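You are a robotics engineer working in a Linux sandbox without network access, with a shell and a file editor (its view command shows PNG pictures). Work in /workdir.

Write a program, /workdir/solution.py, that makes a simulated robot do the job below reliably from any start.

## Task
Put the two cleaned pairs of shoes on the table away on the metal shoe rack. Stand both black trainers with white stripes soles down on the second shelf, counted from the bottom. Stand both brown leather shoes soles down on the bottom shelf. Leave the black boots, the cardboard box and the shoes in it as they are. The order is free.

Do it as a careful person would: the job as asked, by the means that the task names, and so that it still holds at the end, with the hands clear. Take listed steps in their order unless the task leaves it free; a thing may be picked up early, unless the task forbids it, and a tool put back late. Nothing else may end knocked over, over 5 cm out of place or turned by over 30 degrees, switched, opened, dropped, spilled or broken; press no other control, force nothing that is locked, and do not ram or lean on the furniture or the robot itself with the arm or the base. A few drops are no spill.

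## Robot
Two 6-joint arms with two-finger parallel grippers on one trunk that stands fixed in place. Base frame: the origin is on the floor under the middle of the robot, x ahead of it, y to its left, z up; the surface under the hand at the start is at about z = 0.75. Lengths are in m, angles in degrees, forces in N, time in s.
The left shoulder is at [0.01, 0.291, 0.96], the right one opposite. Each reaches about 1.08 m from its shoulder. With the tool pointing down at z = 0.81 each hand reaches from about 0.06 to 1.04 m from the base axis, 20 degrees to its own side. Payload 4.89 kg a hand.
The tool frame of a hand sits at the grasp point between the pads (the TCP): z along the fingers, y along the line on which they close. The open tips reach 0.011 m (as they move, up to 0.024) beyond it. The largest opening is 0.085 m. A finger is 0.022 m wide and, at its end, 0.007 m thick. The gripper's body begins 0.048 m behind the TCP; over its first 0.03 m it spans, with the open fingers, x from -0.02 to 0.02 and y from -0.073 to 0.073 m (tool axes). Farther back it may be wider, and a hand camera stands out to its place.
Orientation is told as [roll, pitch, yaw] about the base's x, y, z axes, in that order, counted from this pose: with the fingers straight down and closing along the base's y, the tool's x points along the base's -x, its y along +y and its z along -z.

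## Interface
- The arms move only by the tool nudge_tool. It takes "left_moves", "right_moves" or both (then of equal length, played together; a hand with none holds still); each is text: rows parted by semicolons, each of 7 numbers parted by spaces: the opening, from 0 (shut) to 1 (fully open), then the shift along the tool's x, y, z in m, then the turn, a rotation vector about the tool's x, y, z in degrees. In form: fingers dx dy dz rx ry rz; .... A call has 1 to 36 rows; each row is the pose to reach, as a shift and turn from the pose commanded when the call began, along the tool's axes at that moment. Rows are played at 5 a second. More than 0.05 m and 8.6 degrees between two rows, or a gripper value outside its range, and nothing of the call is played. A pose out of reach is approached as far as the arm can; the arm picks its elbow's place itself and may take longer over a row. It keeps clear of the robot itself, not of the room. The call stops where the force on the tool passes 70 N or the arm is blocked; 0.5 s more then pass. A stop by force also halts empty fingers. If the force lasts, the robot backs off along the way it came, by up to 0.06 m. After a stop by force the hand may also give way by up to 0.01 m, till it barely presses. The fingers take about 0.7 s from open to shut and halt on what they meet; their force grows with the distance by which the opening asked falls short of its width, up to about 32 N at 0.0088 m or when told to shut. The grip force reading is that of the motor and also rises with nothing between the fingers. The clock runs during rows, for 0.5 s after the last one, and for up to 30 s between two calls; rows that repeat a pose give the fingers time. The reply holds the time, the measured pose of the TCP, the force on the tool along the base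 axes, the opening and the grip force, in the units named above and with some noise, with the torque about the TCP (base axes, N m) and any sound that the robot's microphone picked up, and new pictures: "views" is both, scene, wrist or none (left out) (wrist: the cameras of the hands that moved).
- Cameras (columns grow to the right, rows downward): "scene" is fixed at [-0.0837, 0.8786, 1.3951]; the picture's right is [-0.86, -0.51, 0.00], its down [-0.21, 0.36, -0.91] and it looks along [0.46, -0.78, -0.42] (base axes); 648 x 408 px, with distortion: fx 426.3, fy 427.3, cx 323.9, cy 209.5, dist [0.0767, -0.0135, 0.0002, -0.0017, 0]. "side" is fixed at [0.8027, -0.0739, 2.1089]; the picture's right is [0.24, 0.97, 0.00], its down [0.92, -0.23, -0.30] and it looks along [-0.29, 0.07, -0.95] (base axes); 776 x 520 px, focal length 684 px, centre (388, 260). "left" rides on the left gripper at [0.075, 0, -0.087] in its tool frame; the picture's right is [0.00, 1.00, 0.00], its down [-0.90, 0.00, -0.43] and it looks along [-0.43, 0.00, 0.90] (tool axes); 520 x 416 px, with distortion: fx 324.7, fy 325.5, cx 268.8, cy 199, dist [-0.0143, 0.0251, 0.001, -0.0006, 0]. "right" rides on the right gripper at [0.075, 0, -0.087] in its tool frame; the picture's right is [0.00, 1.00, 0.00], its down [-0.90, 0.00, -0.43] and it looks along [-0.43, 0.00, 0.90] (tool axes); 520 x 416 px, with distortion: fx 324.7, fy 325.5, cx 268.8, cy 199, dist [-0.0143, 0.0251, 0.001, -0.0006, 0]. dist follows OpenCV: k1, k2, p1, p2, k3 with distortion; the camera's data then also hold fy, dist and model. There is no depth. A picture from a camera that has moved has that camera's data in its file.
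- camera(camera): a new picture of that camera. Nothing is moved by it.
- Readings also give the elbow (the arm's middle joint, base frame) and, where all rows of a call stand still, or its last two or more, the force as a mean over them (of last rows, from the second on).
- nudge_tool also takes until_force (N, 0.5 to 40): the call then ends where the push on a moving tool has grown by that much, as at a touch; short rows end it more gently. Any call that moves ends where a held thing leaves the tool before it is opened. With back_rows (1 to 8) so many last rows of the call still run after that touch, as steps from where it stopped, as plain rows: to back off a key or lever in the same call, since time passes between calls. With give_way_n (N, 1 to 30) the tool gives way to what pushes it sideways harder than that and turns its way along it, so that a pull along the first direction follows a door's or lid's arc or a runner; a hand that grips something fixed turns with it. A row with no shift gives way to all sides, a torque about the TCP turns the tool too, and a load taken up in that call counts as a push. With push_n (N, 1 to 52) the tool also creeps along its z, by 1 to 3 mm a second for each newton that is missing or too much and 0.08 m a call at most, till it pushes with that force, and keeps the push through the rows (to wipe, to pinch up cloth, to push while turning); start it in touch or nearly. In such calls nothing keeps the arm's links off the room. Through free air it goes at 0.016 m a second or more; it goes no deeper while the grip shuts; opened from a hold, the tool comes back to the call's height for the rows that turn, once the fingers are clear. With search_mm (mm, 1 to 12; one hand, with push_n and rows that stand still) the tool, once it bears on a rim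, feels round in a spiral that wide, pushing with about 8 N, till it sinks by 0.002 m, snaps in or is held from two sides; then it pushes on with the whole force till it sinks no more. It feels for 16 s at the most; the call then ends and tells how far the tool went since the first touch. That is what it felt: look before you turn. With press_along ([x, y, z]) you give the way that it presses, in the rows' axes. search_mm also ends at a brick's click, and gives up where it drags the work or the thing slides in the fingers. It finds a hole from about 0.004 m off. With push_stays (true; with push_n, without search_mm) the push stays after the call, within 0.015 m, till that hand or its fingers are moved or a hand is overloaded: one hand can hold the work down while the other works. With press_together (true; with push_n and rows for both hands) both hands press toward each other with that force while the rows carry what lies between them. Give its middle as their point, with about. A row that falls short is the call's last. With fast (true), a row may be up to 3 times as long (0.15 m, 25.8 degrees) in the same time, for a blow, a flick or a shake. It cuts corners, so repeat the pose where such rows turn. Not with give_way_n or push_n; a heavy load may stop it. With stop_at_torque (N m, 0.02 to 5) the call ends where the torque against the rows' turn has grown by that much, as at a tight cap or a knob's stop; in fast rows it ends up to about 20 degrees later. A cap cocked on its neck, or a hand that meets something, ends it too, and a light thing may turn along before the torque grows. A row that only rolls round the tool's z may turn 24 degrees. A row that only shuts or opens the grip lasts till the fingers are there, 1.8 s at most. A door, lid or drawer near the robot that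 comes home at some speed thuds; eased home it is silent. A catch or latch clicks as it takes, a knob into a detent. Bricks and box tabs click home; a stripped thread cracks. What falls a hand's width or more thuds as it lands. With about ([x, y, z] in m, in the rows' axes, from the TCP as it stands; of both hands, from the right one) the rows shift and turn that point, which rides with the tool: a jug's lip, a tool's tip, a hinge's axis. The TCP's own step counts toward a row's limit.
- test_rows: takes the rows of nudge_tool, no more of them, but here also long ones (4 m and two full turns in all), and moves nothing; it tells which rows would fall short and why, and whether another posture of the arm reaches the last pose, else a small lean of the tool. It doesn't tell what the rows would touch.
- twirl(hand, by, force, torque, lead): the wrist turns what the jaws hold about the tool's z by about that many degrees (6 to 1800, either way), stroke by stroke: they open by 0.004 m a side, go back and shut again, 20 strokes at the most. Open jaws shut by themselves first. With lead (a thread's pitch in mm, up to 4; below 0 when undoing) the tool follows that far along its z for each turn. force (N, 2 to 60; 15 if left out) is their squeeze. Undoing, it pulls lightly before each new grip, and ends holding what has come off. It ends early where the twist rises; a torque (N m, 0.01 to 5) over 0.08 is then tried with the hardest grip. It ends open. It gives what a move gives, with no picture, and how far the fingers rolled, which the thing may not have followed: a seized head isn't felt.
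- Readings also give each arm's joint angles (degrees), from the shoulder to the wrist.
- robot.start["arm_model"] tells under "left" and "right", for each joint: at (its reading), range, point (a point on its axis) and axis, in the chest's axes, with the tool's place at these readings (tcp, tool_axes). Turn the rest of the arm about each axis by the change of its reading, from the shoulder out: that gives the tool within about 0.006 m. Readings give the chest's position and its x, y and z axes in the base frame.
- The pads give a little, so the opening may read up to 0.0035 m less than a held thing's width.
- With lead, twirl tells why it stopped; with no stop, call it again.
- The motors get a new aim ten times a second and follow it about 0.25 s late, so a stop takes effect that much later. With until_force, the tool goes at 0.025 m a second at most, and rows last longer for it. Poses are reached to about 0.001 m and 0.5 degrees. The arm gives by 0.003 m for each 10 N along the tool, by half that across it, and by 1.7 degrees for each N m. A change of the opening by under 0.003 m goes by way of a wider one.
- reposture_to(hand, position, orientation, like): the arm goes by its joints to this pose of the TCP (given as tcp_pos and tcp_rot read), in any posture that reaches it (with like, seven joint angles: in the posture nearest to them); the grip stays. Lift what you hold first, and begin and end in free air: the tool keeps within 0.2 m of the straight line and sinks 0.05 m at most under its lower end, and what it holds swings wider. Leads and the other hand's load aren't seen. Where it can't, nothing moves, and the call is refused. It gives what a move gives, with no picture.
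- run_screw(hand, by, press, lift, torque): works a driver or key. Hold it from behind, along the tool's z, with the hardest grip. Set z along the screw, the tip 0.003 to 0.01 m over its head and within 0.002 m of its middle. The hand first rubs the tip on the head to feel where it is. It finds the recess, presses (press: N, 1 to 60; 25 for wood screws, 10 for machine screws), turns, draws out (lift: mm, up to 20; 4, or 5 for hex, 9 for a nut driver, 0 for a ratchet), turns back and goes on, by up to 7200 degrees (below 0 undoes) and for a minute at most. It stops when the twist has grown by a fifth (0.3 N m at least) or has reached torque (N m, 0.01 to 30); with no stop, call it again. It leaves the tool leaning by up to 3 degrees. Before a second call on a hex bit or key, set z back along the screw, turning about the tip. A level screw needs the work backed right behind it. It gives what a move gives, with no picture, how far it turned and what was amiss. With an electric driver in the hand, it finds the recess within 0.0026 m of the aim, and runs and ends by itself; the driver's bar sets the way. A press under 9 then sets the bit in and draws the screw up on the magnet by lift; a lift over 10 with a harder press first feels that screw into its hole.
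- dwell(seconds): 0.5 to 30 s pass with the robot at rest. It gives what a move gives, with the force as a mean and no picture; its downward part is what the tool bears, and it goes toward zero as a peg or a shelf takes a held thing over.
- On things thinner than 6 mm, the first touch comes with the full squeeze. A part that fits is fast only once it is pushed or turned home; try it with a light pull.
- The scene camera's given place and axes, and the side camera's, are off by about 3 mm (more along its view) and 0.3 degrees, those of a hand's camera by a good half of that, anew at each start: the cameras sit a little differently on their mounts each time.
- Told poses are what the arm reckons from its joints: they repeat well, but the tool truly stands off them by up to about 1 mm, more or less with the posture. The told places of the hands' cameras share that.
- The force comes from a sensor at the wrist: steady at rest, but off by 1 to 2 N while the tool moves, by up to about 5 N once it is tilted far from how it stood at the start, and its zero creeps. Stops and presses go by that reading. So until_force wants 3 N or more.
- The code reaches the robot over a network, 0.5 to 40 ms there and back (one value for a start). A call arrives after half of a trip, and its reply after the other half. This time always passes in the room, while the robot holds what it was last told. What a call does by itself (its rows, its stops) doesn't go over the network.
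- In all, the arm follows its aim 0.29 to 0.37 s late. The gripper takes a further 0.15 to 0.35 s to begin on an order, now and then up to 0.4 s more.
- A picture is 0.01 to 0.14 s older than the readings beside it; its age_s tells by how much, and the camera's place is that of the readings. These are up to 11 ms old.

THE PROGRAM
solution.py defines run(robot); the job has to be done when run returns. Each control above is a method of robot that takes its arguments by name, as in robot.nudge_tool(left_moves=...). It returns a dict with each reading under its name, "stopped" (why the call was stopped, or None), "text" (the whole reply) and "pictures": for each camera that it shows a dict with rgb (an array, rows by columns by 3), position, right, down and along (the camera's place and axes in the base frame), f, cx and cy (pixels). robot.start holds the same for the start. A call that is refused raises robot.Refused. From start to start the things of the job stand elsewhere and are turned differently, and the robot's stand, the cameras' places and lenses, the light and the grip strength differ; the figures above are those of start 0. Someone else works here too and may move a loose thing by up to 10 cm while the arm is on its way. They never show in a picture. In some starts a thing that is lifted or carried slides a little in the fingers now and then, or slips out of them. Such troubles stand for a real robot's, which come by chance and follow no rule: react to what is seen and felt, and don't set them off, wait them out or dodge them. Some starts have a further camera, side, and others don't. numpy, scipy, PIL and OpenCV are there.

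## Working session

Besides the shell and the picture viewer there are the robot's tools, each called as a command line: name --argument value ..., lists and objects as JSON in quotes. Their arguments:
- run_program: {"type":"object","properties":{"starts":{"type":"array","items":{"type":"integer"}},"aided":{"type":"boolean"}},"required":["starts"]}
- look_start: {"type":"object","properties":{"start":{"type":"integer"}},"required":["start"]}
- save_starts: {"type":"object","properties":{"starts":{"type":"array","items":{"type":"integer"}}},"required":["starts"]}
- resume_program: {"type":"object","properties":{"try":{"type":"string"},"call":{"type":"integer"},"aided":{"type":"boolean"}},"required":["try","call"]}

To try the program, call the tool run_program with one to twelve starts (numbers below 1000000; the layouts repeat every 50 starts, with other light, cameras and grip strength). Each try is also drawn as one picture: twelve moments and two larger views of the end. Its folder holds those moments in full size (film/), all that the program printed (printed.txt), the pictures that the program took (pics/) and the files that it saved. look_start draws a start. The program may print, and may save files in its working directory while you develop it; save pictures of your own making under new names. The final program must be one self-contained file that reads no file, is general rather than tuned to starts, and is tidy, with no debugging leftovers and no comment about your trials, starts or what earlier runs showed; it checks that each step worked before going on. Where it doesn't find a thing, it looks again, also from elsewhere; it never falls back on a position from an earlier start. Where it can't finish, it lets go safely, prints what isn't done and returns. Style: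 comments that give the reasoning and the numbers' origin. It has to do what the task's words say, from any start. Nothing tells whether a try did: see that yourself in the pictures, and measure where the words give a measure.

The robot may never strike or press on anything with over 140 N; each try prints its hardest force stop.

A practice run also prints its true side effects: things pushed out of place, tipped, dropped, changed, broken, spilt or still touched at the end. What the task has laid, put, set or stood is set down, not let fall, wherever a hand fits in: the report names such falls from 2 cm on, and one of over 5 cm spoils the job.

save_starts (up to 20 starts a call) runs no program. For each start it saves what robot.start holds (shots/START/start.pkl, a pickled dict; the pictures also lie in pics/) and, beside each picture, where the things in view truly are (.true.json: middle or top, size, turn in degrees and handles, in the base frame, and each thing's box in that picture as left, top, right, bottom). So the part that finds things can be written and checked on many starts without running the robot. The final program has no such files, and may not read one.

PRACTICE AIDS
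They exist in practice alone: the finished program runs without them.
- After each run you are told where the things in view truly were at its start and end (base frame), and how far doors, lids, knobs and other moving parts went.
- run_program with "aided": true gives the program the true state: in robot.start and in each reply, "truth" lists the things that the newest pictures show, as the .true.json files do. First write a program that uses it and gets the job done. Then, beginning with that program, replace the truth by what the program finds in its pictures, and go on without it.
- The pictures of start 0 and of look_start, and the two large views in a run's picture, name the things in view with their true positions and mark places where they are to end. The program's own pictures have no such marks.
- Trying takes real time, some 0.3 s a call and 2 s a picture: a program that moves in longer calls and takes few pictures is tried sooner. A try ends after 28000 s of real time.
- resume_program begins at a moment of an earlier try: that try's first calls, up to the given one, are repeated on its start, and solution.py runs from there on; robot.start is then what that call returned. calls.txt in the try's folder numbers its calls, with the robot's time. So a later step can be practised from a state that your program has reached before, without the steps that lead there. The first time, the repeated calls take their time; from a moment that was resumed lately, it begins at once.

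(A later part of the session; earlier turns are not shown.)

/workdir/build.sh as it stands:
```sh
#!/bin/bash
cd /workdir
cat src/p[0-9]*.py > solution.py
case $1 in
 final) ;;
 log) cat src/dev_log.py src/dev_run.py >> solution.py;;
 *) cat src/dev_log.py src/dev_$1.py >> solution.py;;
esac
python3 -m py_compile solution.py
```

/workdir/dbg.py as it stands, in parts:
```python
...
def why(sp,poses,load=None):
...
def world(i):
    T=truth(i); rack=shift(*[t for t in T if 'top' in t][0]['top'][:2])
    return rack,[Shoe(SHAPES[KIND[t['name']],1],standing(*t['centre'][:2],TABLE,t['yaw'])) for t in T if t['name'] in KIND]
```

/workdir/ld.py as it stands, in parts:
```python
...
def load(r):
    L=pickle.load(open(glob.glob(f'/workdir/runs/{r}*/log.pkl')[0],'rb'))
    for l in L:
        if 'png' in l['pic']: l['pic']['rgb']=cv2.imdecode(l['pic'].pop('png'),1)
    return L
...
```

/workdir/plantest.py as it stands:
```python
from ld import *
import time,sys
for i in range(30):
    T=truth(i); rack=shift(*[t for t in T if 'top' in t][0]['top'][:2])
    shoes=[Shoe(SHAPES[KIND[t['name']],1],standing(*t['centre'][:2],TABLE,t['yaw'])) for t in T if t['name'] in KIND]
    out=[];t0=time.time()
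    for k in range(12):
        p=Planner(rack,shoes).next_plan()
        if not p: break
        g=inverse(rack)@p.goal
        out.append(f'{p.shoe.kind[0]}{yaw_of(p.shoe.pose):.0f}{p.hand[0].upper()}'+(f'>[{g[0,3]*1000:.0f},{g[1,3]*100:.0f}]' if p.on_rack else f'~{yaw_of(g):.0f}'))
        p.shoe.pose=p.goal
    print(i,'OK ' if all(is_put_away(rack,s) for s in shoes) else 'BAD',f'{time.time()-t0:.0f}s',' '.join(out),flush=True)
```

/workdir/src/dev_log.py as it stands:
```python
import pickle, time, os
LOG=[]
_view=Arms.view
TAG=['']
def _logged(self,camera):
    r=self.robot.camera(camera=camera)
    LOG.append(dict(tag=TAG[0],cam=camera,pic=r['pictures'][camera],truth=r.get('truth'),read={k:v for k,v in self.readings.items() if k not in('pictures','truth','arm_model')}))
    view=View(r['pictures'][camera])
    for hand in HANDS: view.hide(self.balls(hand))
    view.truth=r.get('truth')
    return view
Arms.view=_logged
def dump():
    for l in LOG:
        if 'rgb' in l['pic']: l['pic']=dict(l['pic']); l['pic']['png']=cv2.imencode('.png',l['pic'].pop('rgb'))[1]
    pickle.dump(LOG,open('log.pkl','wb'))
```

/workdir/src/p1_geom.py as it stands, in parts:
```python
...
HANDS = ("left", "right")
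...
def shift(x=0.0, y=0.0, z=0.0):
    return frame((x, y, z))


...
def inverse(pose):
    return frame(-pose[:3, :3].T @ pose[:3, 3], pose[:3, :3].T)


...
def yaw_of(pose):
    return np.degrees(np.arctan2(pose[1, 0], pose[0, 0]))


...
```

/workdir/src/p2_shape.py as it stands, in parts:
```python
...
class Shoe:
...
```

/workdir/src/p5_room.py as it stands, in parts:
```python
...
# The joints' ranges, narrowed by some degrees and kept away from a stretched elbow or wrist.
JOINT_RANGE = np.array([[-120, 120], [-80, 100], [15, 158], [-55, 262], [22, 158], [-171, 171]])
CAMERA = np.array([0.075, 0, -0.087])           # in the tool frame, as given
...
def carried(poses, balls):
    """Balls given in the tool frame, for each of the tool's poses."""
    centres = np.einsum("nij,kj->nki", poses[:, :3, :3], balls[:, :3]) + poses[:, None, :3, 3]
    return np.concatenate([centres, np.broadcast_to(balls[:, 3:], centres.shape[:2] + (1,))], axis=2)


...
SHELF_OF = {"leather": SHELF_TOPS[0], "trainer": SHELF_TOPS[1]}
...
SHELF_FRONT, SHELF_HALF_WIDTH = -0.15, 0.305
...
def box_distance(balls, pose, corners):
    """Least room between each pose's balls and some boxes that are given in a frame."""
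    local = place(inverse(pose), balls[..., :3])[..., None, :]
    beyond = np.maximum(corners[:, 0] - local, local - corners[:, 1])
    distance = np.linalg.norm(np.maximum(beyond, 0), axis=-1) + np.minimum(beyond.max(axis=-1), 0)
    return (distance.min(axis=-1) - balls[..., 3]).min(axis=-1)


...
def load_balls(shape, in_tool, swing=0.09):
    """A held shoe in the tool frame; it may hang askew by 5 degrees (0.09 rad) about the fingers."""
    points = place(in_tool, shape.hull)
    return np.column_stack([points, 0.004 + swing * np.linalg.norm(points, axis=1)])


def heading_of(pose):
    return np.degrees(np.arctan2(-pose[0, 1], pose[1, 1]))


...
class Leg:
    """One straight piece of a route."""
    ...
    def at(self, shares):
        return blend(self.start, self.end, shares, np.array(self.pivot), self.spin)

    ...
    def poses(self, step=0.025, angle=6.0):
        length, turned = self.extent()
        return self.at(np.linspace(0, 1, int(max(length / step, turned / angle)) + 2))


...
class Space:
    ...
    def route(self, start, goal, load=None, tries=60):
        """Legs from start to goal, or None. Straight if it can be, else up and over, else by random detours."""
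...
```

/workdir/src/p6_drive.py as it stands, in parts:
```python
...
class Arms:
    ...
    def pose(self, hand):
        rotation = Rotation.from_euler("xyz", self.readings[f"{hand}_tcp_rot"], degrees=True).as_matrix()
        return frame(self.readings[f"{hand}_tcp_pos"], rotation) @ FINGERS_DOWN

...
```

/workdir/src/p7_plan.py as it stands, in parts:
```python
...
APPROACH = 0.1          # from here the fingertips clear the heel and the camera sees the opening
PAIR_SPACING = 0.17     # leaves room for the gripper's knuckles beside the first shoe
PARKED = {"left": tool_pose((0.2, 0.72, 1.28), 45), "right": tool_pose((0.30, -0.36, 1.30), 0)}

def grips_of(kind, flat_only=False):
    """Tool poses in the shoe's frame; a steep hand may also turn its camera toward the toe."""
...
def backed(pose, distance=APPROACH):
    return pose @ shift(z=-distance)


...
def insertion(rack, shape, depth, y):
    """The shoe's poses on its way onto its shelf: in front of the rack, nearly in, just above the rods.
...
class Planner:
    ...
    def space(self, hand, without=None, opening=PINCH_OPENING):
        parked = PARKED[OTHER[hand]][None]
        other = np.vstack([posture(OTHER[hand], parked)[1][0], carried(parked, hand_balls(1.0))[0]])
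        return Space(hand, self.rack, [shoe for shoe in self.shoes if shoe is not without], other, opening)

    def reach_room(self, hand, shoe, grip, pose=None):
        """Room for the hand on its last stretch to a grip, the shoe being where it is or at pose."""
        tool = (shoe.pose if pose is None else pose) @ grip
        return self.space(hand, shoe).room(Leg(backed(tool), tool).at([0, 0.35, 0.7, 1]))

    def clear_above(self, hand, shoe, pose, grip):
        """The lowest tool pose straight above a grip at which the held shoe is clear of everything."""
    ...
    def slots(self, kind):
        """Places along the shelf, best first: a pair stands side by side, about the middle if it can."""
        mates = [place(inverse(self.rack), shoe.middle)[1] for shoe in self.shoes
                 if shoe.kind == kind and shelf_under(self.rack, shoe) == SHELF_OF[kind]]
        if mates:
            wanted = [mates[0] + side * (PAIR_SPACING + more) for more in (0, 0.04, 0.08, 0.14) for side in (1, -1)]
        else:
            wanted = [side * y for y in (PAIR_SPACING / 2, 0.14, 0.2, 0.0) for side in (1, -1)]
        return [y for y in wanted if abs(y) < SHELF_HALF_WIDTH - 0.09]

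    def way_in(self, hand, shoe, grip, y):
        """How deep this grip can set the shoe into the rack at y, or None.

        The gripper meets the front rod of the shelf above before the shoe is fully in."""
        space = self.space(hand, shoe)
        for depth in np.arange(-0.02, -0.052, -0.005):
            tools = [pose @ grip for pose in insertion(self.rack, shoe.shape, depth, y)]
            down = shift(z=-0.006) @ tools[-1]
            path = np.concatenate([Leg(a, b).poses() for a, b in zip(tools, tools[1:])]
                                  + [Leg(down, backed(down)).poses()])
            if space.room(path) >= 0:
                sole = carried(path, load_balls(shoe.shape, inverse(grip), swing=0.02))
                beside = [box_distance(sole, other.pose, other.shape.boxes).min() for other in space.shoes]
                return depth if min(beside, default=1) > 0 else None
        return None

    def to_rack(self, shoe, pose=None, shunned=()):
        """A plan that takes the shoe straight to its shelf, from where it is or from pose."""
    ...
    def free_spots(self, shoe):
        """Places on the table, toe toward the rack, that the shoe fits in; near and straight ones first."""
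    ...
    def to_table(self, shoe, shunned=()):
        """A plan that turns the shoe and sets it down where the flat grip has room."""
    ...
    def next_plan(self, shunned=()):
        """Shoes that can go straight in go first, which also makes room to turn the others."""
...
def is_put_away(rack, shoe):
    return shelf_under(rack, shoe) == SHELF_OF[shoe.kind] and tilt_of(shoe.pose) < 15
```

```bash
cd /workdir && cat > t.py <<'E'
from dbg import *
import time
for i in (0,1):
    rack,shoes=world(i); print(i,rack[:2,3])
    s=[s for s in shoes if s.kind=='trainer' and abs(yaw_of(s.pose)+76)<1][0]
    P=Planner(rack,[s]); t0=time.time(); spots=P.free_spots(s); print(len(spots),time.time()-t0)
    g=grips_of('trainer')[5]; h='left'; raised=P.clear_above(h,s,s.pose,g); print(raised[2,3]-(s.pose@g)[2,3])
    for spot in spots[:12]:
        rr=[round(P.reach_room(hh,s,gg,spot),3) for hh in HANDS for gg in grips_of(s.kind,True)]
        above=P.clear_above(h,s,spot,g); load=load_balls(s.shape,inverse(g))
        r=None if above is None else P.space(h,s).route(raised,above,load,16)
        print((inverse(rack)@spot)[:2,3].round(3),round(yaw_of(spot)),rr,P.reach_room(h,s,g,spot).__round__(3),above is not None,r and len(r),P.to_rack(s,spot) is not None, above is not None and why(P.space(h,s),Leg(raised,above,load[:,:3].mean(0)).poses(),load))
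    t0=time.time();print(P.to_table(s),time.time()-t0)
E
python3 t.py
```

```text
0 [ 0.798 -0.027]
270 0.09915423393249512
0.040000000000000036
[-0.305  0.16 ] 0 [np.float64(0.065), np.float64(0.065), np.float64(0.057), np.float64(0.065)] 0.059 True None True joint [ 16.   1. 135. 145.  83. 172.]
[-0.305  0.2  ] 0 [-1.0, np.float64(0.065), np.float64(0.019), np.float64(0.054)] 0.059 True None True joint [ 14.  -1. 138. 146.  83. 175.]
[-0.305  0.12 ] 0 [np.float64(0.065), np.float64(0.065), np.float64(0.065), np.float64(0.065)] 0.059 True None True joint [ 20.   4. 133. 146.  83. 175.]
[-0.305  0.24 ] 0 [-1.0, -1.0, np.float64(-0.017), np.float64(0.016)] 0.059 True None True joint [ 10.  -4. 141. 146.  84. 178.]
[-0.305  0.08 ] 0 [np.float64(0.065), np.float64(0.065), np.float64(0.065), np.float64(0.065)] 0.059 True None True joint [ 23.   6. 130. 146.  84. 179.]
[-0.345  0.16 ] 0 [np.float64(0.065), np.float64(0.065), np.float64(0.061), np.float64(0.065)] 0.059 True None True joint [ 17.  -2. 138. 145.  83. 173.]
[-0.345  0.2  ] 0 [-1.0, np.float64(0.065), np.float64(0.031), np.float64(0.063)] 0.059 True None True joint [ 15.  -5. 141. 146.  83. 176.]
[-0.345  0.12 ] 0 [np.float64(0.065), np.float64(0.065), np.float64(0.065), np.float64(0.065)] 0.059 True None True joint [ 21.   1. 136. 146.  83. 177.]
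[-0.305  0.16 ] 20 [np.float64(0.065), np.float64(0.065), np.float64(0.065), np.float64(0.065)] 0.059 True None True joint [ 16.   2. 134. 145.  83. 173.]
[-0.305  0.16 ] -20 [-1.0, -1.0, np.float64(-0.045), np.float64(-0.015)] -1.0 False None False False
[-0.345  0.24 ] 0 [-1.0, -1.0, np.float64(-0.003), np.float64(0.028)] 0.059 True None True joint [ 10.  -8. 144. 144.  82. 171.]
[-0.345  0.08 ] 0 [np.float64(0.065), np.float64(0.065), np.float64(0.065), np.float64(0.065)] 0.059 True None True joint [ 21.   3. 133. 145.  82. 171.]
Plan(hand='right', shoe=Shoe(shape=<ld.Shape object at 0x7f52019c92b0>, pose=array([[ 0.2419219 ,  0.97029573,  0.        ,  0.573     ],
       [-0.97029573,  0.2419219 ,  0.        ,  0.135     ],
       [ 0.        ,  0.        ,  1.        ,  0.75      ],
       [ 0.        ,  0.        ,  0.        ,  1.        ]]), match=0.0), grip=array([[ 0.9848413 , -0.03470831,  0.16994983, -0.1       ],
       [-0.01622917, -0.99391606, -0.10893797, -0.028     ],
       [ 0.17269691,  0.10452846, -0.97941287,  0.09      ],
       [ 0.        ,  0.        ,  0.        ,  1.        ]]), goal=array([[1.   , 0.   , 0.   , 0.493],
       [0.   , 1.   , 0.   , 0.133],
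       [0.   , 0.   , 1.   , 0.75 ],
       [0.   , 0.   , 0.   , 1.   ]]), on_rack=False) 0.6819972991943359
1 [ 0.998 -0.027]
270 0.0597233772277832
0.040000000000000036
[-0.305  0.16 ] 0 [np.float64(0.065), np.float64(0.065), np.float64(0.065), np.float64(0.065)] 0.059 True None True joint [ 12.  22. 108. 139.  83. 173.]
[-0.305  0.2  ] 0 [np.float64(0.065), np.float64(0.065), np.float64(0.065), np.float64(0.065)] 0.059 True None True joint [ 10.  20. 111. 141.  83. 177.]
[-0.305  0.12 ] 0 [np.float64(0.065), np.float64(0.065), np.float64(0.065), np.float64(0.065)] 0.059 True None True joint [ 15.  23. 106. 139.  83. 176.]
[-0.305  0.24 ] 0 [np.float64(0.065), np.float64(0.065), np.float64(0.065), np.float64(0.065)] -1.0 False None True False
[-0.305  0.08 ] 0 [np.float64(0.065), np.float64(0.065), np.float64(0.065), np.float64(0.065)] 0.059 True None True joint [ 16.  25. 103. 137.  82. 171.]
[-0.345  0.16 ] 0 [np.float64(0.065), np.float64(0.065), np.float64(0.065), np.float64(0.065)] 0.059 True None True joint [ 13.  19. 113. 141.  83. 174.]
[-0.345  0.2  ] 0 [np.float64(0.065), np.float64(0.065), np.float64(0.064), np.float64(0.065)] 0.059 True None True joint [ 11.  17. 116. 143.  84. 178.]
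[-0.345  0.12 ] 0 [np.float64(0.065), np.float64(0.065), np.float64(0.065), np.float64(0.065)] 0.059 True None True joint [ 16.  20. 111. 141.  83. 177.]
[-0.305  0.16 ] 20 [np.float64(0.065), np.float64(0.065), np.float64(0.065), np.float64(0.065)] 0.059 True None True joint [ 12.  23. 107. 139.  83. 175.]
[-0.305  0.16 ] -20 [np.float64(0.065), np.float64(0.065), np.float64(0.065), np.float64(0.065)] 0.059 True 1 True ['0.018 F0 load[ 0.161 -0.094  0.109]', '0.02 F3 load[ 0.195 -0.076  0.072]']
[-0.345  0.24 ] 0 [np.float64(0.065), np.float64(0.065), np.float64(0.037), np.float64(0.062)] -1.0 False None True False
[-0.345  0.08 ] 0 [np.float64(0.065), np.float64(0.065), np.float64(0.065), np.float64(0.065)] 0.059 True None True joint [ 16.  22. 108. 139.  83. 172.]
Plan(hand='left', shoe=Shoe(shape=<ld.Shape object at 0x7f52019c92b0>, pose=array([[ 0.2419219 ,  0.97029573,  0.        ,  0.773     ],
       [-0.97029573,  0.2419219 ,  0.        ,  0.135     ],
       [ 0.        ,  0.        ,  1.        ,  0.75      ],
       [ 0.        ,  0.        ,  0.        ,  1.        ]]), match=0.0), grip=array([[-0.99756405,  0.06937434, -0.00729154, -0.105     ],
       [ 0.06975647,  0.99209929, -0.10427384, -0.028     ],
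       [ 0.        , -0.10452846, -0.9945219 ,  0.09      ],
       [ 0.        ,  0.        ,  0.        ,  1.        ]]), goal=array([[1.   , 0.   , 0.   , 0.693],
       [0.   , 1.   , 0.   , 0.133],
       [0.   , 0.   , 1.   , 0.75 ],
       [0.   , 0.   , 0.   , 1.   ]]), on_rack=False) 1.019977331161499
```

```bash
cd /workdir && cat > t.py <<'E'
from dbg import *
import time
for i in (0,1):
    rack,shoes=world(i); print(i,rack[:2,3])
    s=[s for s in shoes if s.kind=='trainer' and abs(yaw_of(s.pose)+76)<1][0]
    m=Shoe(s.shape,rack@shift(-.04,.085,SHELF_OF['trainer']))
    P=Planner(rack,[s,m]); print(P.slots('trainer'))
    for h in HANDS:
      for g in grips_of('trainer',True):
        for y in P.slots('trainer')[:2]:
            tools=[p@g for p in insertion(rack,s.shape,-.045,y)]
            down = shift(z=-0.006) @ tools[-1]
            path = np.concatenate([Leg(a, b).poses() for a, b in zip(tools, tools[1:])]+ [Leg(down, backed(down)).poses()])
            sole = carried(path, load_balls(s.shape, inverse(g), swing=0.02))
            print(h,g[1,3],round(y,3),P.way_in(h,s,g,y),why(P.space(h,s),path),box_distance(sole, m.pose, m.shape.boxes).min().round(3),why(P.space(h,s),tools[0],load_balls(s.shape,inverse(g))))
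E
python3 t.py
```

```text
0 [ 0.798 -0.027]
[np.float64(-0.085), np.float64(-0.125), np.float64(-0.16499999999999998)]
left 0.028 -0.085 None ['-0.032 F10 hand[-0.043  0.    -0.092]', '0.005 F5 hand[-0.043  0.    -0.092]'] 0.053 ['0.039 F4 load[-0.108 -0.027  0.204]', '0.066 trainer0 load[-0.067  0.016  0.19 ]']
left 0.028 -0.125 None ['-0.032 F10 hand[-0.043  0.    -0.092]', '0.005 F5 hand[-0.043  0.    -0.092]'] 0.092 ['0.039 F4 load[-0.108 -0.027  0.204]', '0.073 F10 load[-0.113 -0.021  0.151]']
left -0.028 -0.085 None ['-0.032 F10 hand[-0.043  0.    -0.092]', '0.005 F5 hand[-0.043  0.    -0.092]'] 0.051 ['0.039 F4 load[-0.107  0.013  0.205]', '0.065 trainer0 load[-0.077  0.065  0.188]']
left -0.028 -0.125 None ['-0.032 F10 hand[-0.043  0.    -0.092]', '0.005 F5 hand[-0.043  0.    -0.092]'] 0.091 ['0.034 other ', '0.039 F4 load[-0.107  0.013  0.205]']
right 0.028 -0.085 None ['-0.032 F10 hand[-0.043  0.    -0.092]', '0.005 F5 hand[-0.043  0.    -0.092]'] 0.053 ['0.039 F4 load[-0.108 -0.027  0.204]', '0.064 F1 arm10']
right 0.028 -0.125 None ['-0.032 F10 hand[-0.043  0.    -0.092]', '0.005 F5 hand[-0.043  0.    -0.092]'] 0.092 ['0.039 F4 load[-0.108 -0.027  0.204]', '0.049 F1 arm10']
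right -0.028 -0.085 None ['-0.032 F10 hand[-0.043  0.    -0.092]', '0.005 F5 hand[-0.043  0.    -0.092]'] 0.051 ['0.039 F4 load[-0.107  0.013  0.205]', '0.047 F1 arm10']
right -0.028 -0.125 None ['-0.032 F10 hand[-0.043  0.    -0.092]', '0.005 F5 hand[-0.043  0.    -0.092]'] 0.091 ['0.039 F4 load[-0.107  0.013  0.205]', '0.044 F1 arm10']
1 [ 0.998 -0.027]
[np.float64(-0.085), np.float64(-0.125), np.float64(-0.16499999999999998)]
left 0.028 -0.085 None ['-0.032 F10 hand[-0.043  0.    -0.092]', '0.005 F5 hand[-0.043  0.    -0.092]'] 0.053 ['0.039 F4 load[-0.108 -0.027  0.204]', '0.066 trainer0 load[-0.067  0.016  0.19 ]']
left 0.028 -0.125 None joint [ 31.  nan  nan  nan 113.  17.] 0.092 ['0.039 F4 load[-0.108 -0.027  0.204]', '0.073 F10 load[-0.113 -0.021  0.151]']
left -0.028 -0.085 None joint [ 31.  nan  nan  nan 110.  30.] 0.051 ['0.039 F4 load[-0.107  0.013  0.205]', '0.065 trainer0 load[-0.077  0.065  0.188]']
left -0.028 -0.125 None joint [ 35.  66.   5. 112. 113.  33.] 0.091 ['0.039 F4 load[-0.107  0.013  0.205]', '0.072 other ']
right 0.028 -0.085 None ['-0.032 F10 hand[-0.043  0.    -0.092]', '0.005 F5 hand[-0.043  0.    -0.092]'] 0.053 ['0.039 F4 load[-0.108 -0.027  0.204]', '0.066 trainer0 load[-0.067  0.016  0.19 ]']
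right 0.028 -0.125 None ['-0.032 F10 hand[-0.043  0.    -0.092]', '0.005 F5 hand[-0.043  0.    -0.092]'] 0.092 ['0.039 F4 load[-0.108 -0.027  0.204]', '0.073 F10 load[-0.113 -0.021  0.151]']
right -0.028 -0.085 None ['-0.032 F10 hand[-0.043  0.    -0.092]', '0.005 F5 hand[-0.043  0.    -0.092]'] 0.051 ['0.039 F4 load[-0.107  0.013  0.205]', '0.065 trainer0 load[-0.077  0.065  0.188]']
right -0.028 -0.125 None ['-0.032 F10 hand[-0.043  0.    -0.092]', '0.005 F5 hand[-0.043  0.    -0.092]'] 0.091 ['0.039 F4 load[-0.107  0.013  0.205]', '0.073 F10 load[-0.112  0.015  0.151]']
```

```bash
cd /workdir && python3 - <<'E'
p='src/p7_plan.py'; s=open(p).read()
a=s.index("        if mates:"); b=s.index("    def way_in")
s=s[:a]+"""        if mates:
            wanted = [mates[0] + side * (PAIR_SPACING + more) for more in (0, -0.02, 0.04, 0.1) for side in (1, -1)]
        else:
            wanted = [middle + side * PAIR_SPACING / 2 for middle in PAIR_MIDDLES[kind] for side in (1, -1)]
        return [y for y in wanted if abs(y) < SHELF_HALF_WIDTH - 0.085]

"""+s[b:]
s=s.replace('a pair stands side by side, about the middle if it can.','a pair stands side by side.')
s=s.replace("PARKED = {","""# The boots' heels jut out over the right half of the trainers' shelf, where the gripper would meet them.
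PAIR_MIDDLES = {"trainer": (0.11, 0.13), "leather": (0, -0.06, 0.06, -0.12, 0.12)}
PARKED = {""")
open(p,'w').write(s)
E
sed -i 's/for i in range(30):/for i in range(int(sys.argv[1]),30,2):/' plantest.py
export OMP_NUM_THREADS=1; (timeout 550 python3 plantest.py 0 > p0.txt &  timeout 550 python3 plantest.py 1 > p1.txt; wait); sort -n p0.txt p1.txt
```

```text
0 OK  10s l-111R~0 l0R>[-50,8] t146L~0 t0R>[-40,2] l0R~0 l0R>[-50,-8] t-76L~0 t0L>[-40,20]
1 OK  3s t38L>[-40,20] l-84L>[-50,8] l0R>[-50,-8] t-76L~0 t0L>[-40,2]
2 OK  4s t112L>[-40,20] l0R>[-50,8] l0R>[-50,-8] t-76L~0 t0L>[-40,2]
3 OK  4s t50L>[-40,20] l0R>[-50,8] l121R>[-50,-8] t-76R~0 t0L>[-40,2]
4 OK  9s l0R>[-50,9] l0R>[-50,-8] t-158L~0 t0R>[-40,2] t-90L~0 t0L>[-40,20]
5 OK  3s t-97L>[-40,20] l0R>[-50,8] l0R>[-50,-8] t-76L~0 t0L>[-40,2]
6 OK  5s t-100L>[-40,20] l0R>[-50,8] l0R~0 l0R>[-50,-8] t-76R~0 t0L>[-40,2]
7 OK  7s t127R>[-40,4] l0R>[-50,-8] l0R>[-50,12] t-76L~-20 t-20L>[-40,20]
8 OK  7s l-64R>[-50,8] l0R>[-50,-8] t156L~-60 t-60L>[-40,20] t-76L~0 t0L>[-40,2]
9 OK  1s t72L>[-40,20] l0R>[-50,8] l0R>[-50,-8] t84L>[-40,-2]
10 OK  4s t98L>[-40,20] l0R>[-50,8] l0R~0 l0R>[-50,-8] t-76R~0 t0L>[-40,2]
11 OK  3s t0L>[-40,20] l-71R>[-50,8] l0R>[-50,-8] t-76L~0 t0L>[-40,2]
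12 OK  4s l-7R>[-50,8] l0R>[-50,-8] t-157L~-60 t-60L>[-40,20] t-76L~0 t0L>[-40,2]
13 OK  4s l0R>[-50,8] l0R>[-50,-8] t-36L~0 t0R>[-40,2] t-76L~0 t0L>[-40,20]
14 OK  4s t71L>[-40,20] l0R>[-50,8] l177R~0 l0R>[-50,-8] t-89L~0 t0L>[-40,2]
15 OK  5s l-86R>[-50,8] l0R>[-50,-8] t-137L~-60 t-60L>[-40,20] t-76L~0 t0L>[-40,2]
16 OK  4s t86L>[-40,20] l4R>[-50,8] l0R>[-50,-8] t-76L~0 t0L>[-40,2]
17 BAD 5s l88R>[-50,8] l0R~0 l0L>[-50,-8] t-76R~0 t0L>[-40,20]
18 OK  9s t162R>[-40,2] l89R~0 l0R>[-50,-8] l0R>[-50,12] t-76L~-20 t-20L>[-40,20]
19 OK  3s t115L>[-40,20] l0R>[-50,8] l-22R>[-50,-8] t-76L~0 t0L>[-40,2]
20 OK  2s t-48L>[-40,20] l0R>[-50,8] l0R>[-50,-8] t-91L~-20 t-20L>[-40,2]
21 OK  1s t-94L>[-40,20] l0R>[-50,8] l178R~0 l0R>[-50,-8] t85R>[-40,2]
22 OK  0s t-93L>[-40,20] l0R>[-50,9] l0R>[-50,-8] t102L>[-40,2]
23 OK  4s t9L>[-40,20] l0R>[-50,9] l-178R~0 l0R>[-50,-8] t-76L~0 t0L>[-40,2]
24 OK  4s t-107L>[-40,20] l-6R>[-50,8] l99R>[-50,-8] t-76L~0 t0L>[-40,2]
25 OK  5s t126L>[-40,20] l0R>[-50,8] l0R>[-50,-8] t-76L~0 t0L>[-40,2]
26 OK  3s t148L>[-40,20] l-129L>[-50,8] l0R>[-50,-8] t-76L~0 t0L>[-40,2]
27 OK  5s t85L>[-40,20] l90R~0 l0R>[-50,8] l0R>[-50,-8] t-91L~0 t0L>[-40,2]
28 OK  1s l0R>[-50,8] l113R>[-50,-8] t93R>[-40,2] t-94L~0 t0L>[-40,20]
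29 BAD 46s t-58L>[-40,20] t79L>[-40,2] l90R~0 l0R>[-50,-8]
```

```bash
cd /workdir && cat > t.py <<'E'
from dbg import *
import time
for i,kind in ((17,'trainer'),(29,'leather')):
    rack,shoes=world(i); print(i,rack[:2,3])
    for s in shoes: print('  ',s.kind,(inverse(rack)@s.pose)[:2,3].round(3),round(yaw_of(s.pose)))
    for k in range(9):
        p=Planner(rack,shoes).next_plan() if not(i==29 and k==4) else None
        if not p: break
        p.shoe.pose=p.goal
    s=[s for s in shoes if not is_put_away(rack,s)][0]; print('left over',(inverse(rack)@s.pose)[:2,3].round(3),round(yaw_of(s.pose)))
    P=Planner(rack,shoes)
    for h in HANDS:
      for g in grips_of(s.kind):
        t=s.pose@g; sp=P.space(h,s)
        print(h,g[:3,3].round(3),round(heading_of(t)),why(sp,Leg(backed(t),t).at([0,.35,.7,1])), P.clear_above(h,s,s.pose,g) is not None)
E
python3 t.py; python3 -c "
import pickle
s=pickle.load(open('/workdir/shots/0/start.pkl','rb'))
for j in s['arm_model']['right']['joints'] if 'joints' in s['arm_model']['right'] else s['arm_model']['right']: print(j)"
```

```text
17 [ 0.848 -0.077]
   trainer [-0.225  0.162] -76
   trainer [-0.469  0.413] -2
   leather [-0.506 -0.149] 88
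   leather [-0.303 -0.225] 0
left over [-0.469  0.413] -2
left [-0.072  0.028  0.093] -6 joint [nan nan nan nan nan nan] False
left [-0.072 -0.028  0.093] 2 joint [nan nan nan nan nan nan] False
left [-0.1    0.028  0.09 ] 0 joint [-20. -50. 162. 123.  92. -20.] False
left [-0.1    0.028  0.09 ] -180 joint [-20. -50. 162. 123.  92. 160.] False
left [-0.1   -0.028  0.09 ] -4 joint [-21. -53. 161. 115.  80. -24.] False
left [-0.1   -0.028  0.09 ] 176 joint [-21. -53. 161. 115.  80. 156.] False
left [-0.105  0.028  0.09 ] 2 joint [-16. -31. 160. 130.  96. -14.] True
left [-0.105  0.028  0.09 ] -178 joint [-16. -31. 160. 130.  96. 166.] True
left [-0.105 -0.028  0.09 ] -6 joint [-14. -32. 159. 125.  84. -20.] True
left [-0.105 -0.028  0.09 ] 174 joint [-14. -32. 159. 125.  84. 160.] True
right [-0.072  0.028  0.093] -6 ['-0.101 other ', '-0.024 S1 arm8'] False
right [-0.072 -0.028  0.093] 2 ['-0.061 other ', '-0.007 S1 arm8'] False
right [-0.1    0.028  0.09 ] 0 ['-0.115 other ', '0.034 S1 arm8'] False
right [-0.1    0.028  0.09 ] -180 ['-0.115 other ', '0.034 S1 arm8'] False
right [-0.1   -0.028  0.09 ] -4 ['-0.114 other ', '0.031 S1 arm8'] False
right [-0.1   -0.028  0.09 ] 176 ['-0.114 other ', '0.031 S1 arm8'] False
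right [-0.105  0.028  0.09 ] 2 ['-0.064 other ', '0.052 S1 arm8'] False
right [-0.105  0.028  0.09 ] -178 ['-0.063 other ', '0.052 S1 arm8'] False
right [-0.105 -0.028  0.09 ] -6 ['-0.072 other ', '0.05 S1 arm8'] False
right [-0.105 -0.028  0.09 ] 174 ['-0.072 other ', '0.05 S1 arm8'] False
29 [0.998 0.023]
   trainer [-0.293  0.171] 79
   trainer [-0.479  0.357] -58
   leather [-0.506 -0.137] 90
   leather [-0.303 -0.225] 0
left over [-0.303 -0.225] 0
left [-0.068  0.026  0.064] -3 ['0.036 F0 hand[ 0.    -0.021  0.011]', '0.114 S1 arm7'] True
left [-0.068 -0.026  0.064] 3 ['0.036 F0 hand[0.    0.021 0.011]', '0.109 S1 arm6'] True
left [-0.075  0.026  0.059] -4 ['0.028 F0 hand[ 0.    -0.021  0.011]', '0.135 S1 arm6'] True
left [-0.075 -0.026  0.059] 4 ['0.028 F0 hand[0.    0.021 0.011]', '0.135 S1 arm6'] True
left [-0.088  0.026  0.061] 0 ['0.03 F0 hand[ 0.    -0.021  0.011]', '0.136 S0 arm3'] True
left [-0.088  0.026  0.061] -180 ['0.03 F0 hand[0.    0.021 0.011]', '0.135 leather0 hand[ 0.082  0.    -0.098]'] True
left [-0.088 -0.026  0.061] 0 ['0.03 F0 hand[0.    0.021 0.011]', '0.135 S0 arm3'] True
left [-0.088 -0.026  0.061] -180 ['0.03 F0 hand[ 0.    -0.021  0.011]', '0.129 F9 hand[ 0.082  0.    -0.098]'] True
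right [-0.068  0.026  0.064] -3 ['0.036 F0 hand[ 0.    -0.021  0.011]', '0.127 F1 arm10'] True
right [-0.068 -0.026  0.064] 3 ['0.036 F0 hand[0.    0.021 0.011]', '0.114 F1 arm10'] True
right [-0.075  0.026  0.059] -4 ['0.028 F0 hand[ 0.    -0.021  0.011]', '0.101 F1 arm10'] True
right [-0.075 -0.026  0.059] 4 ['0.028 F0 hand[0.    0.021 0.011]', '0.1 F1 arm10'] True
right [-0.088  0.026  0.061] 0 ['0.03 F0 hand[ 0.    -0.021  0.011]', '0.099 F1 arm10'] True
right [-0.088  0.026  0.061] -180 joint [   8.   17.  108.  130.   85. -172.] True
right [-0.088 -0.026  0.061] 0 ['0.03 F0 hand[0.    0.021 0.011]', '0.104 F1 arm10'] True
right [-0.088 -0.026  0.061] -180 joint [   9.   24.  110.  137.   97. -171.] False
at
range
point
axis
slides
tcp
tool_axes
```

```bash
cd /workdir && python3 -c "
import pickle
s=pickle.load(open('/workdir/shots/0/start.pkl','rb'))
for h in ('left','right'): print(s['arm_model'][h]['at'],s['arm_model'][h]['range'])"; cat > t.py <<'E'
from dbg import *
import time
rack,shoes=world(29)
s=shoes[3]; m=Shoe(s.shape,rack@shift(-.05,-.085,SHELF_OF['leather']))
P=Planner(rack,[s,m]); print(P.slots('leather'))
for h in HANDS:
  for g in grips_of('leather',True):
    for y in P.slots('leather')[:3]:
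        tools=[p@g for p in insertion(rack,s.shape,-.05,y)]
        down = shift(z=-0.006) @ tools[-1]
        path = np.concatenate([Leg(a, b).poses() for a, b in zip(tools, tools[1:])]+ [Leg(down, backed(down)).poses()])
        load=load_balls(s.shape,inverse(g)); raised=P.clear_above(h,s,s.pose,g)
        print(h,g[1,3],round(y,3),P.way_in(h,s,g,y),why(P.space(h,s),path),why(P.space(h,s),tools[0],load),P.space(h,s).route(raised,tools[0],load,16) is not None)
print(P.to_rack(s))
E
python3 t.py
```

```text
[21.15, -12.15, 0.0, 76.82, 64.74, 90.04, 21.2] [[-170.0, 170.0], [-95.0, 112.0], [0.0, 0.0], [2.0, 164.0], [-66.0, 273.0], [-170.0, 170.0], [-175.0, 175.0]]
[26.32, -5.55, 0.0, 69.84, 64.43, 89.79, 26.27] [[-170.0, 170.0], [-95.0, 112.0], [0.0, 0.0], [2.0, 164.0], [-66.0, 273.0], [-170.0, 170.0], [-175.0, 175.0]]
[np.float64(0.085), np.float64(0.06500000000000002), np.float64(0.125), np.float64(0.185)]
left 0.026 0.085 -0.05 ['0.004 F4 hand[-0.043  0.    -0.092]', '0.036 F3 hand[ 0.    -0.021  0.011]'] ['0.052 F3 load[-0.107 -0.028  0.177]', '0.066 leather0 load[-0.085 -0.064  0.157]'] True
left 0.026 0.065 -0.05 ['0.004 F4 hand[-0.043  0.    -0.092]', '0.036 F3 hand[ 0.    -0.021  0.011]'] ['0.047 leather0 load[-0.085 -0.064  0.157]', '0.052 F3 load[-0.107 -0.028  0.177]'] True
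left 0.026 0.125 -0.05 ['0.004 F4 hand[-0.043  0.    -0.092]', '0.036 F3 hand[ 0.    -0.021  0.011]'] ['0.052 F3 load[-0.107 -0.028  0.177]', '0.074 F4 load[-0.115 -0.026  0.162]'] True
left -0.026 0.085 -0.05 ['0.004 F4 hand[-0.043  0.    -0.092]', '0.036 F3 hand[0.    0.021 0.011]'] ['0.052 F3 load[-0.105  0.014  0.177]', '0.067 leather0 load[-0.076 -0.018  0.16 ]'] True
left -0.026 0.065 -0.05 ['0.004 F4 hand[-0.043  0.    -0.092]', '0.021 leather0 hand[ 0.    -0.043 -0.048]'] ['0.048 leather0 load[-0.076 -0.018  0.16 ]', '0.052 F3 load[-0.105  0.014  0.177]'] True
left -0.026 0.125 -0.05 ['0.004 F4 hand[-0.043  0.    -0.092]', '0.036 F3 hand[0.    0.021 0.011]'] ['0.052 F3 load[-0.105  0.014  0.177]', '0.074 F4 load[-0.113  0.013  0.163]'] True
right 0.026 0.085 -0.05 ['0.004 F4 hand[-0.043  0.    -0.092]', '0.036 F3 hand[ 0.    -0.021  0.011]'] ['0.052 F3 load[-0.107 -0.028  0.177]', '0.066 leather0 load[-0.085 -0.064  0.157]'] True
right 0.026 0.065 -0.05 ['0.004 F4 hand[-0.043  0.    -0.092]', '0.036 F3 hand[ 0.    -0.021  0.011]'] ['0.047 leather0 load[-0.085 -0.064  0.157]', '0.052 F3 load[-0.107 -0.028  0.177]'] True
right 0.026 0.125 -0.05 ['0.004 F4 hand[-0.043  0.    -0.092]', '0.036 F3 hand[ 0.    -0.021  0.011]'] ['0.052 F3 load[-0.107 -0.028  0.177]', '0.074 F4 load[-0.115 -0.026  0.162]'] True
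right -0.026 0.085 -0.05 ['0.004 F4 hand[-0.043  0.    -0.092]', '0.036 F3 hand[0.    0.021 0.011]'] ['0.052 F3 load[-0.105  0.014  0.177]', '0.067 leather0 load[-0.076 -0.018  0.16 ]'] True
right -0.026 0.065 -0.05 ['0.004 F4 hand[-0.043  0.    -0.092]', '0.021 leather0 hand[ 0.    -0.043 -0.048]'] ['0.048 leather0 load[-0.076 -0.018  0.16 ]', '0.052 F3 load[-0.105  0.014  0.177]'] True
right -0.026 0.125 -0.05 ['0.004 F4 hand[-0.043  0.    -0.092]', '0.036 F3 hand[0.    0.021 0.011]'] ['0.052 F3 load[-0.105  0.014  0.177]', '0.074 F4 load[-0.113  0.013  0.163]'] True
Plan(hand='right', shoe=Shoe(shape=<ld.Shape object at 0x7f9cff2e0f50>, pose=array([[ 1.   ,  0.   ,  0.   ,  0.695],
       [ 0.   ,  1.   ,  0.   , -0.202],
       [ 0.   ,  0.   ,  1.   ,  0.75 ],
       [ 0.   ,  0.   ,  0.   ,  1.   ]]), match=0.0), grip=array([[-0.70226942,  0.05204925,  0.71000601, -0.068     ],
       [ 0.1108186 ,  0.99315894,  0.03680438,  0.026     ],
       [-0.70323318,  0.10452846, -0.70323318,  0.064     ],
       [ 0.        ,  0.        ,  0.        ,  1.        ]]), goal=array([[1.   , 0.   , 0.   , 0.948],
       [0.   , 1.   , 0.   , 0.108],
       [0.   , 0.   , 1.   , 0.871],
       [0.   , 0.   , 0.   , 1.   ]]), on_rack=True)
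```

```bash
cd /workdir && python3 - <<'E'
p='src/p7_plan.py'; s=open(p).read()
s=s.replace('''# The boots' heels jut out over the right half of the trainers' shelf, where the gripper would meet them.
PAIR_MIDDLES = {"trainer": (0.11, 0.13), "leather": (0, -0.06, 0.06, -0.12, 0.12)}''','''# Heels jut out from a shelf and are in the gripper's way underneath. The boots stand on the
# right, so the trainers go to the left, and the leather shoes to the right again.
PAIR_MIDDLES = {"trainer": (0.11, 0.13), "leather": (-0.125, -0.06, 0, 0.06, 0.12)}''')
s=s.replace("PAIR_SPACING = 0.17 ","PAIR_SPACING = 0.165")
open(p,'w').write(s)
p='src/p5_room.py'; s=open(p).read()
s=s.replace("[15, 158]","[15, 162]")
open(p,'w').write(s)
p='plantest.py'; s=open(p).read()
s=s.replace("p.shoe.pose=p.goal","p.shoe.pose=p.goal if not p.on_rack else shift(-.15+p.shoe.shape.length/2-g[0,3])@p.goal")
open(p,'w').write(s)
E
export OMP_NUM_THREADS=1; (timeout 550 python3 plantest.py 0 > p0.txt &  timeout 550 python3 plantest.py 1 > p1.txt; wait); sort -n p0.txt p1.txt; ./build.sh aided
```

```text
0 OK  7s l-111R~0 l0R>[-50,-4] t146L~0 t0R>[-40,3] l0R~0 l0R>[-50,12] t-76R~0 t0L>[-40,19]
1 OK  2s t38L>[-40,19] l-84L>[-50,-4] l0R>[-50,-21] t-76L~0 t0L>[-40,3]
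2 OK  2s t112L>[-40,19] l0R>[-50,-4] l0R>[-50,-21] t-76L~0 t0L>[-40,3]
3 OK  2s t50L>[-40,19] l0R>[-50,-4] l121R>[-50,-21] t-76R~0 t0L>[-40,3]
4 OK  8s l0R>[-50,-4] l0R>[-50,12] t-158L~0 t0R>[-40,3] t-90L~0 t0L>[-40,19]
5 OK  1s t-97L>[-40,19] l0R>[-50,-4] l0R>[-50,-21] t-76L~0 t0L>[-40,3]
6 OK  1s l0R>[-50,-4] t-100L>[-40,19] l0R>[-50,-21] t-76R~0 t0L>[-40,3]
7 OK  2s t127R>[-40,5] l0R>[-50,-4] l0R>[-50,12] t-76L~0 t0L>[-50,21]
8 OK  6s l-64R>[-50,-4] l0R>[-50,12] t156L~-60 t-60L>[-40,19] t-76L~0 t0L>[-40,3]
9 OK  0s t72L>[-40,19] l0R>[-50,-4] l0R>[-50,-21] t84L>[-40,3]
10 OK  2s l0R>[-50,-4] t98L>[-40,19] l0R>[-50,-21] t-76R~0 t0L>[-40,3]
11 OK  2s t0L>[-40,19] l-71R>[-50,-4] l0R>[-50,-21] t-76L~0 t0L>[-40,3]
12 OK  2s l-7R>[-50,-4] l0R>[-50,12] t-157L~-60 t-60L>[-40,19] t-76L~0 t0L>[-40,3]
13 OK  3s l0R>[-50,-4] l0R>[-50,12] t-36L~0 t0R>[-40,3] t-76L~0 t0L>[-40,19]
14 OK  1s t71L>[-40,19] l0R>[-50,-4] l177R~0 l0R>[-50,-21] t-89L~0 t0L>[-40,3]
15 OK  3s l-86R>[-50,-4] l0R>[-50,12] t-137L~-60 t-60L>[-40,19] t-76L~0 t0L>[-40,3]
16 OK  1s t86L>[-40,19] l4R>[-50,-4] l0R>[-50,-21] t-76L~0 t0L>[-40,3]
17 OK  2s l88R>[-50,-4] t-2L~-60 t-60L>[-40,19] l0R~0 l0R>[-50,-21] t-76R~0 t0L>[-40,3]
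18 OK  2s t162R>[-40,3] l89R~0 l0R>[-50,-21] l0R>[-50,-6] t-76L~0 t0L>[-40,19]
19 OK  2s t115L>[-40,19] l0R>[-50,-4] l-22R>[-50,-21] t-76L~0 t0L>[-40,3]
20 OK  2s t-48L>[-40,19] l0R>[-50,-4] l0R>[-50,-21] t-91L~-20 t-20L>[-40,3]
21 OK  1s t-94L>[-40,19] l0R>[-50,-4] t85R>[-40,5] l178R~0 l0R>[-50,-21]
22 OK  0s t-93L>[-40,19] l0R>[-50,-4] l0R>[-50,-21] t102L>[-40,3]
23 OK  2s t9L>[-40,19] l0R>[-50,-4] l-178R~0 l0R>[-50,-21] t-76L~0 t0L>[-40,3]
24 OK  2s t-107L>[-40,19] l-6R>[-50,-4] l99R>[-50,-21] t-76L~0 t0L>[-40,3]
25 OK  2s t126L>[-40,19] l0R>[-50,-4] l0R>[-50,-21] t-76L~0 t0L>[-40,3]
26 OK  2s t148L>[-40,19] l-129L>[-50,-4] l0R>[-50,-21] t-76L~0 t0L>[-40,3]
27 OK  2s t85L>[-40,19] l90R~0 l0R>[-50,-4] l0R>[-50,-21] t-91L~0 t0L>[-40,3]
28 OK  1s l0R>[-50,-4] l113R>[-50,12] t93R>[-40,3] t-94L~0 t0L>[-40,19]
29 OK  1s t-58L>[-40,19] t79L>[-40,3] l90R~0 l0R>[-50,-21] l0R>[-50,-6]
```

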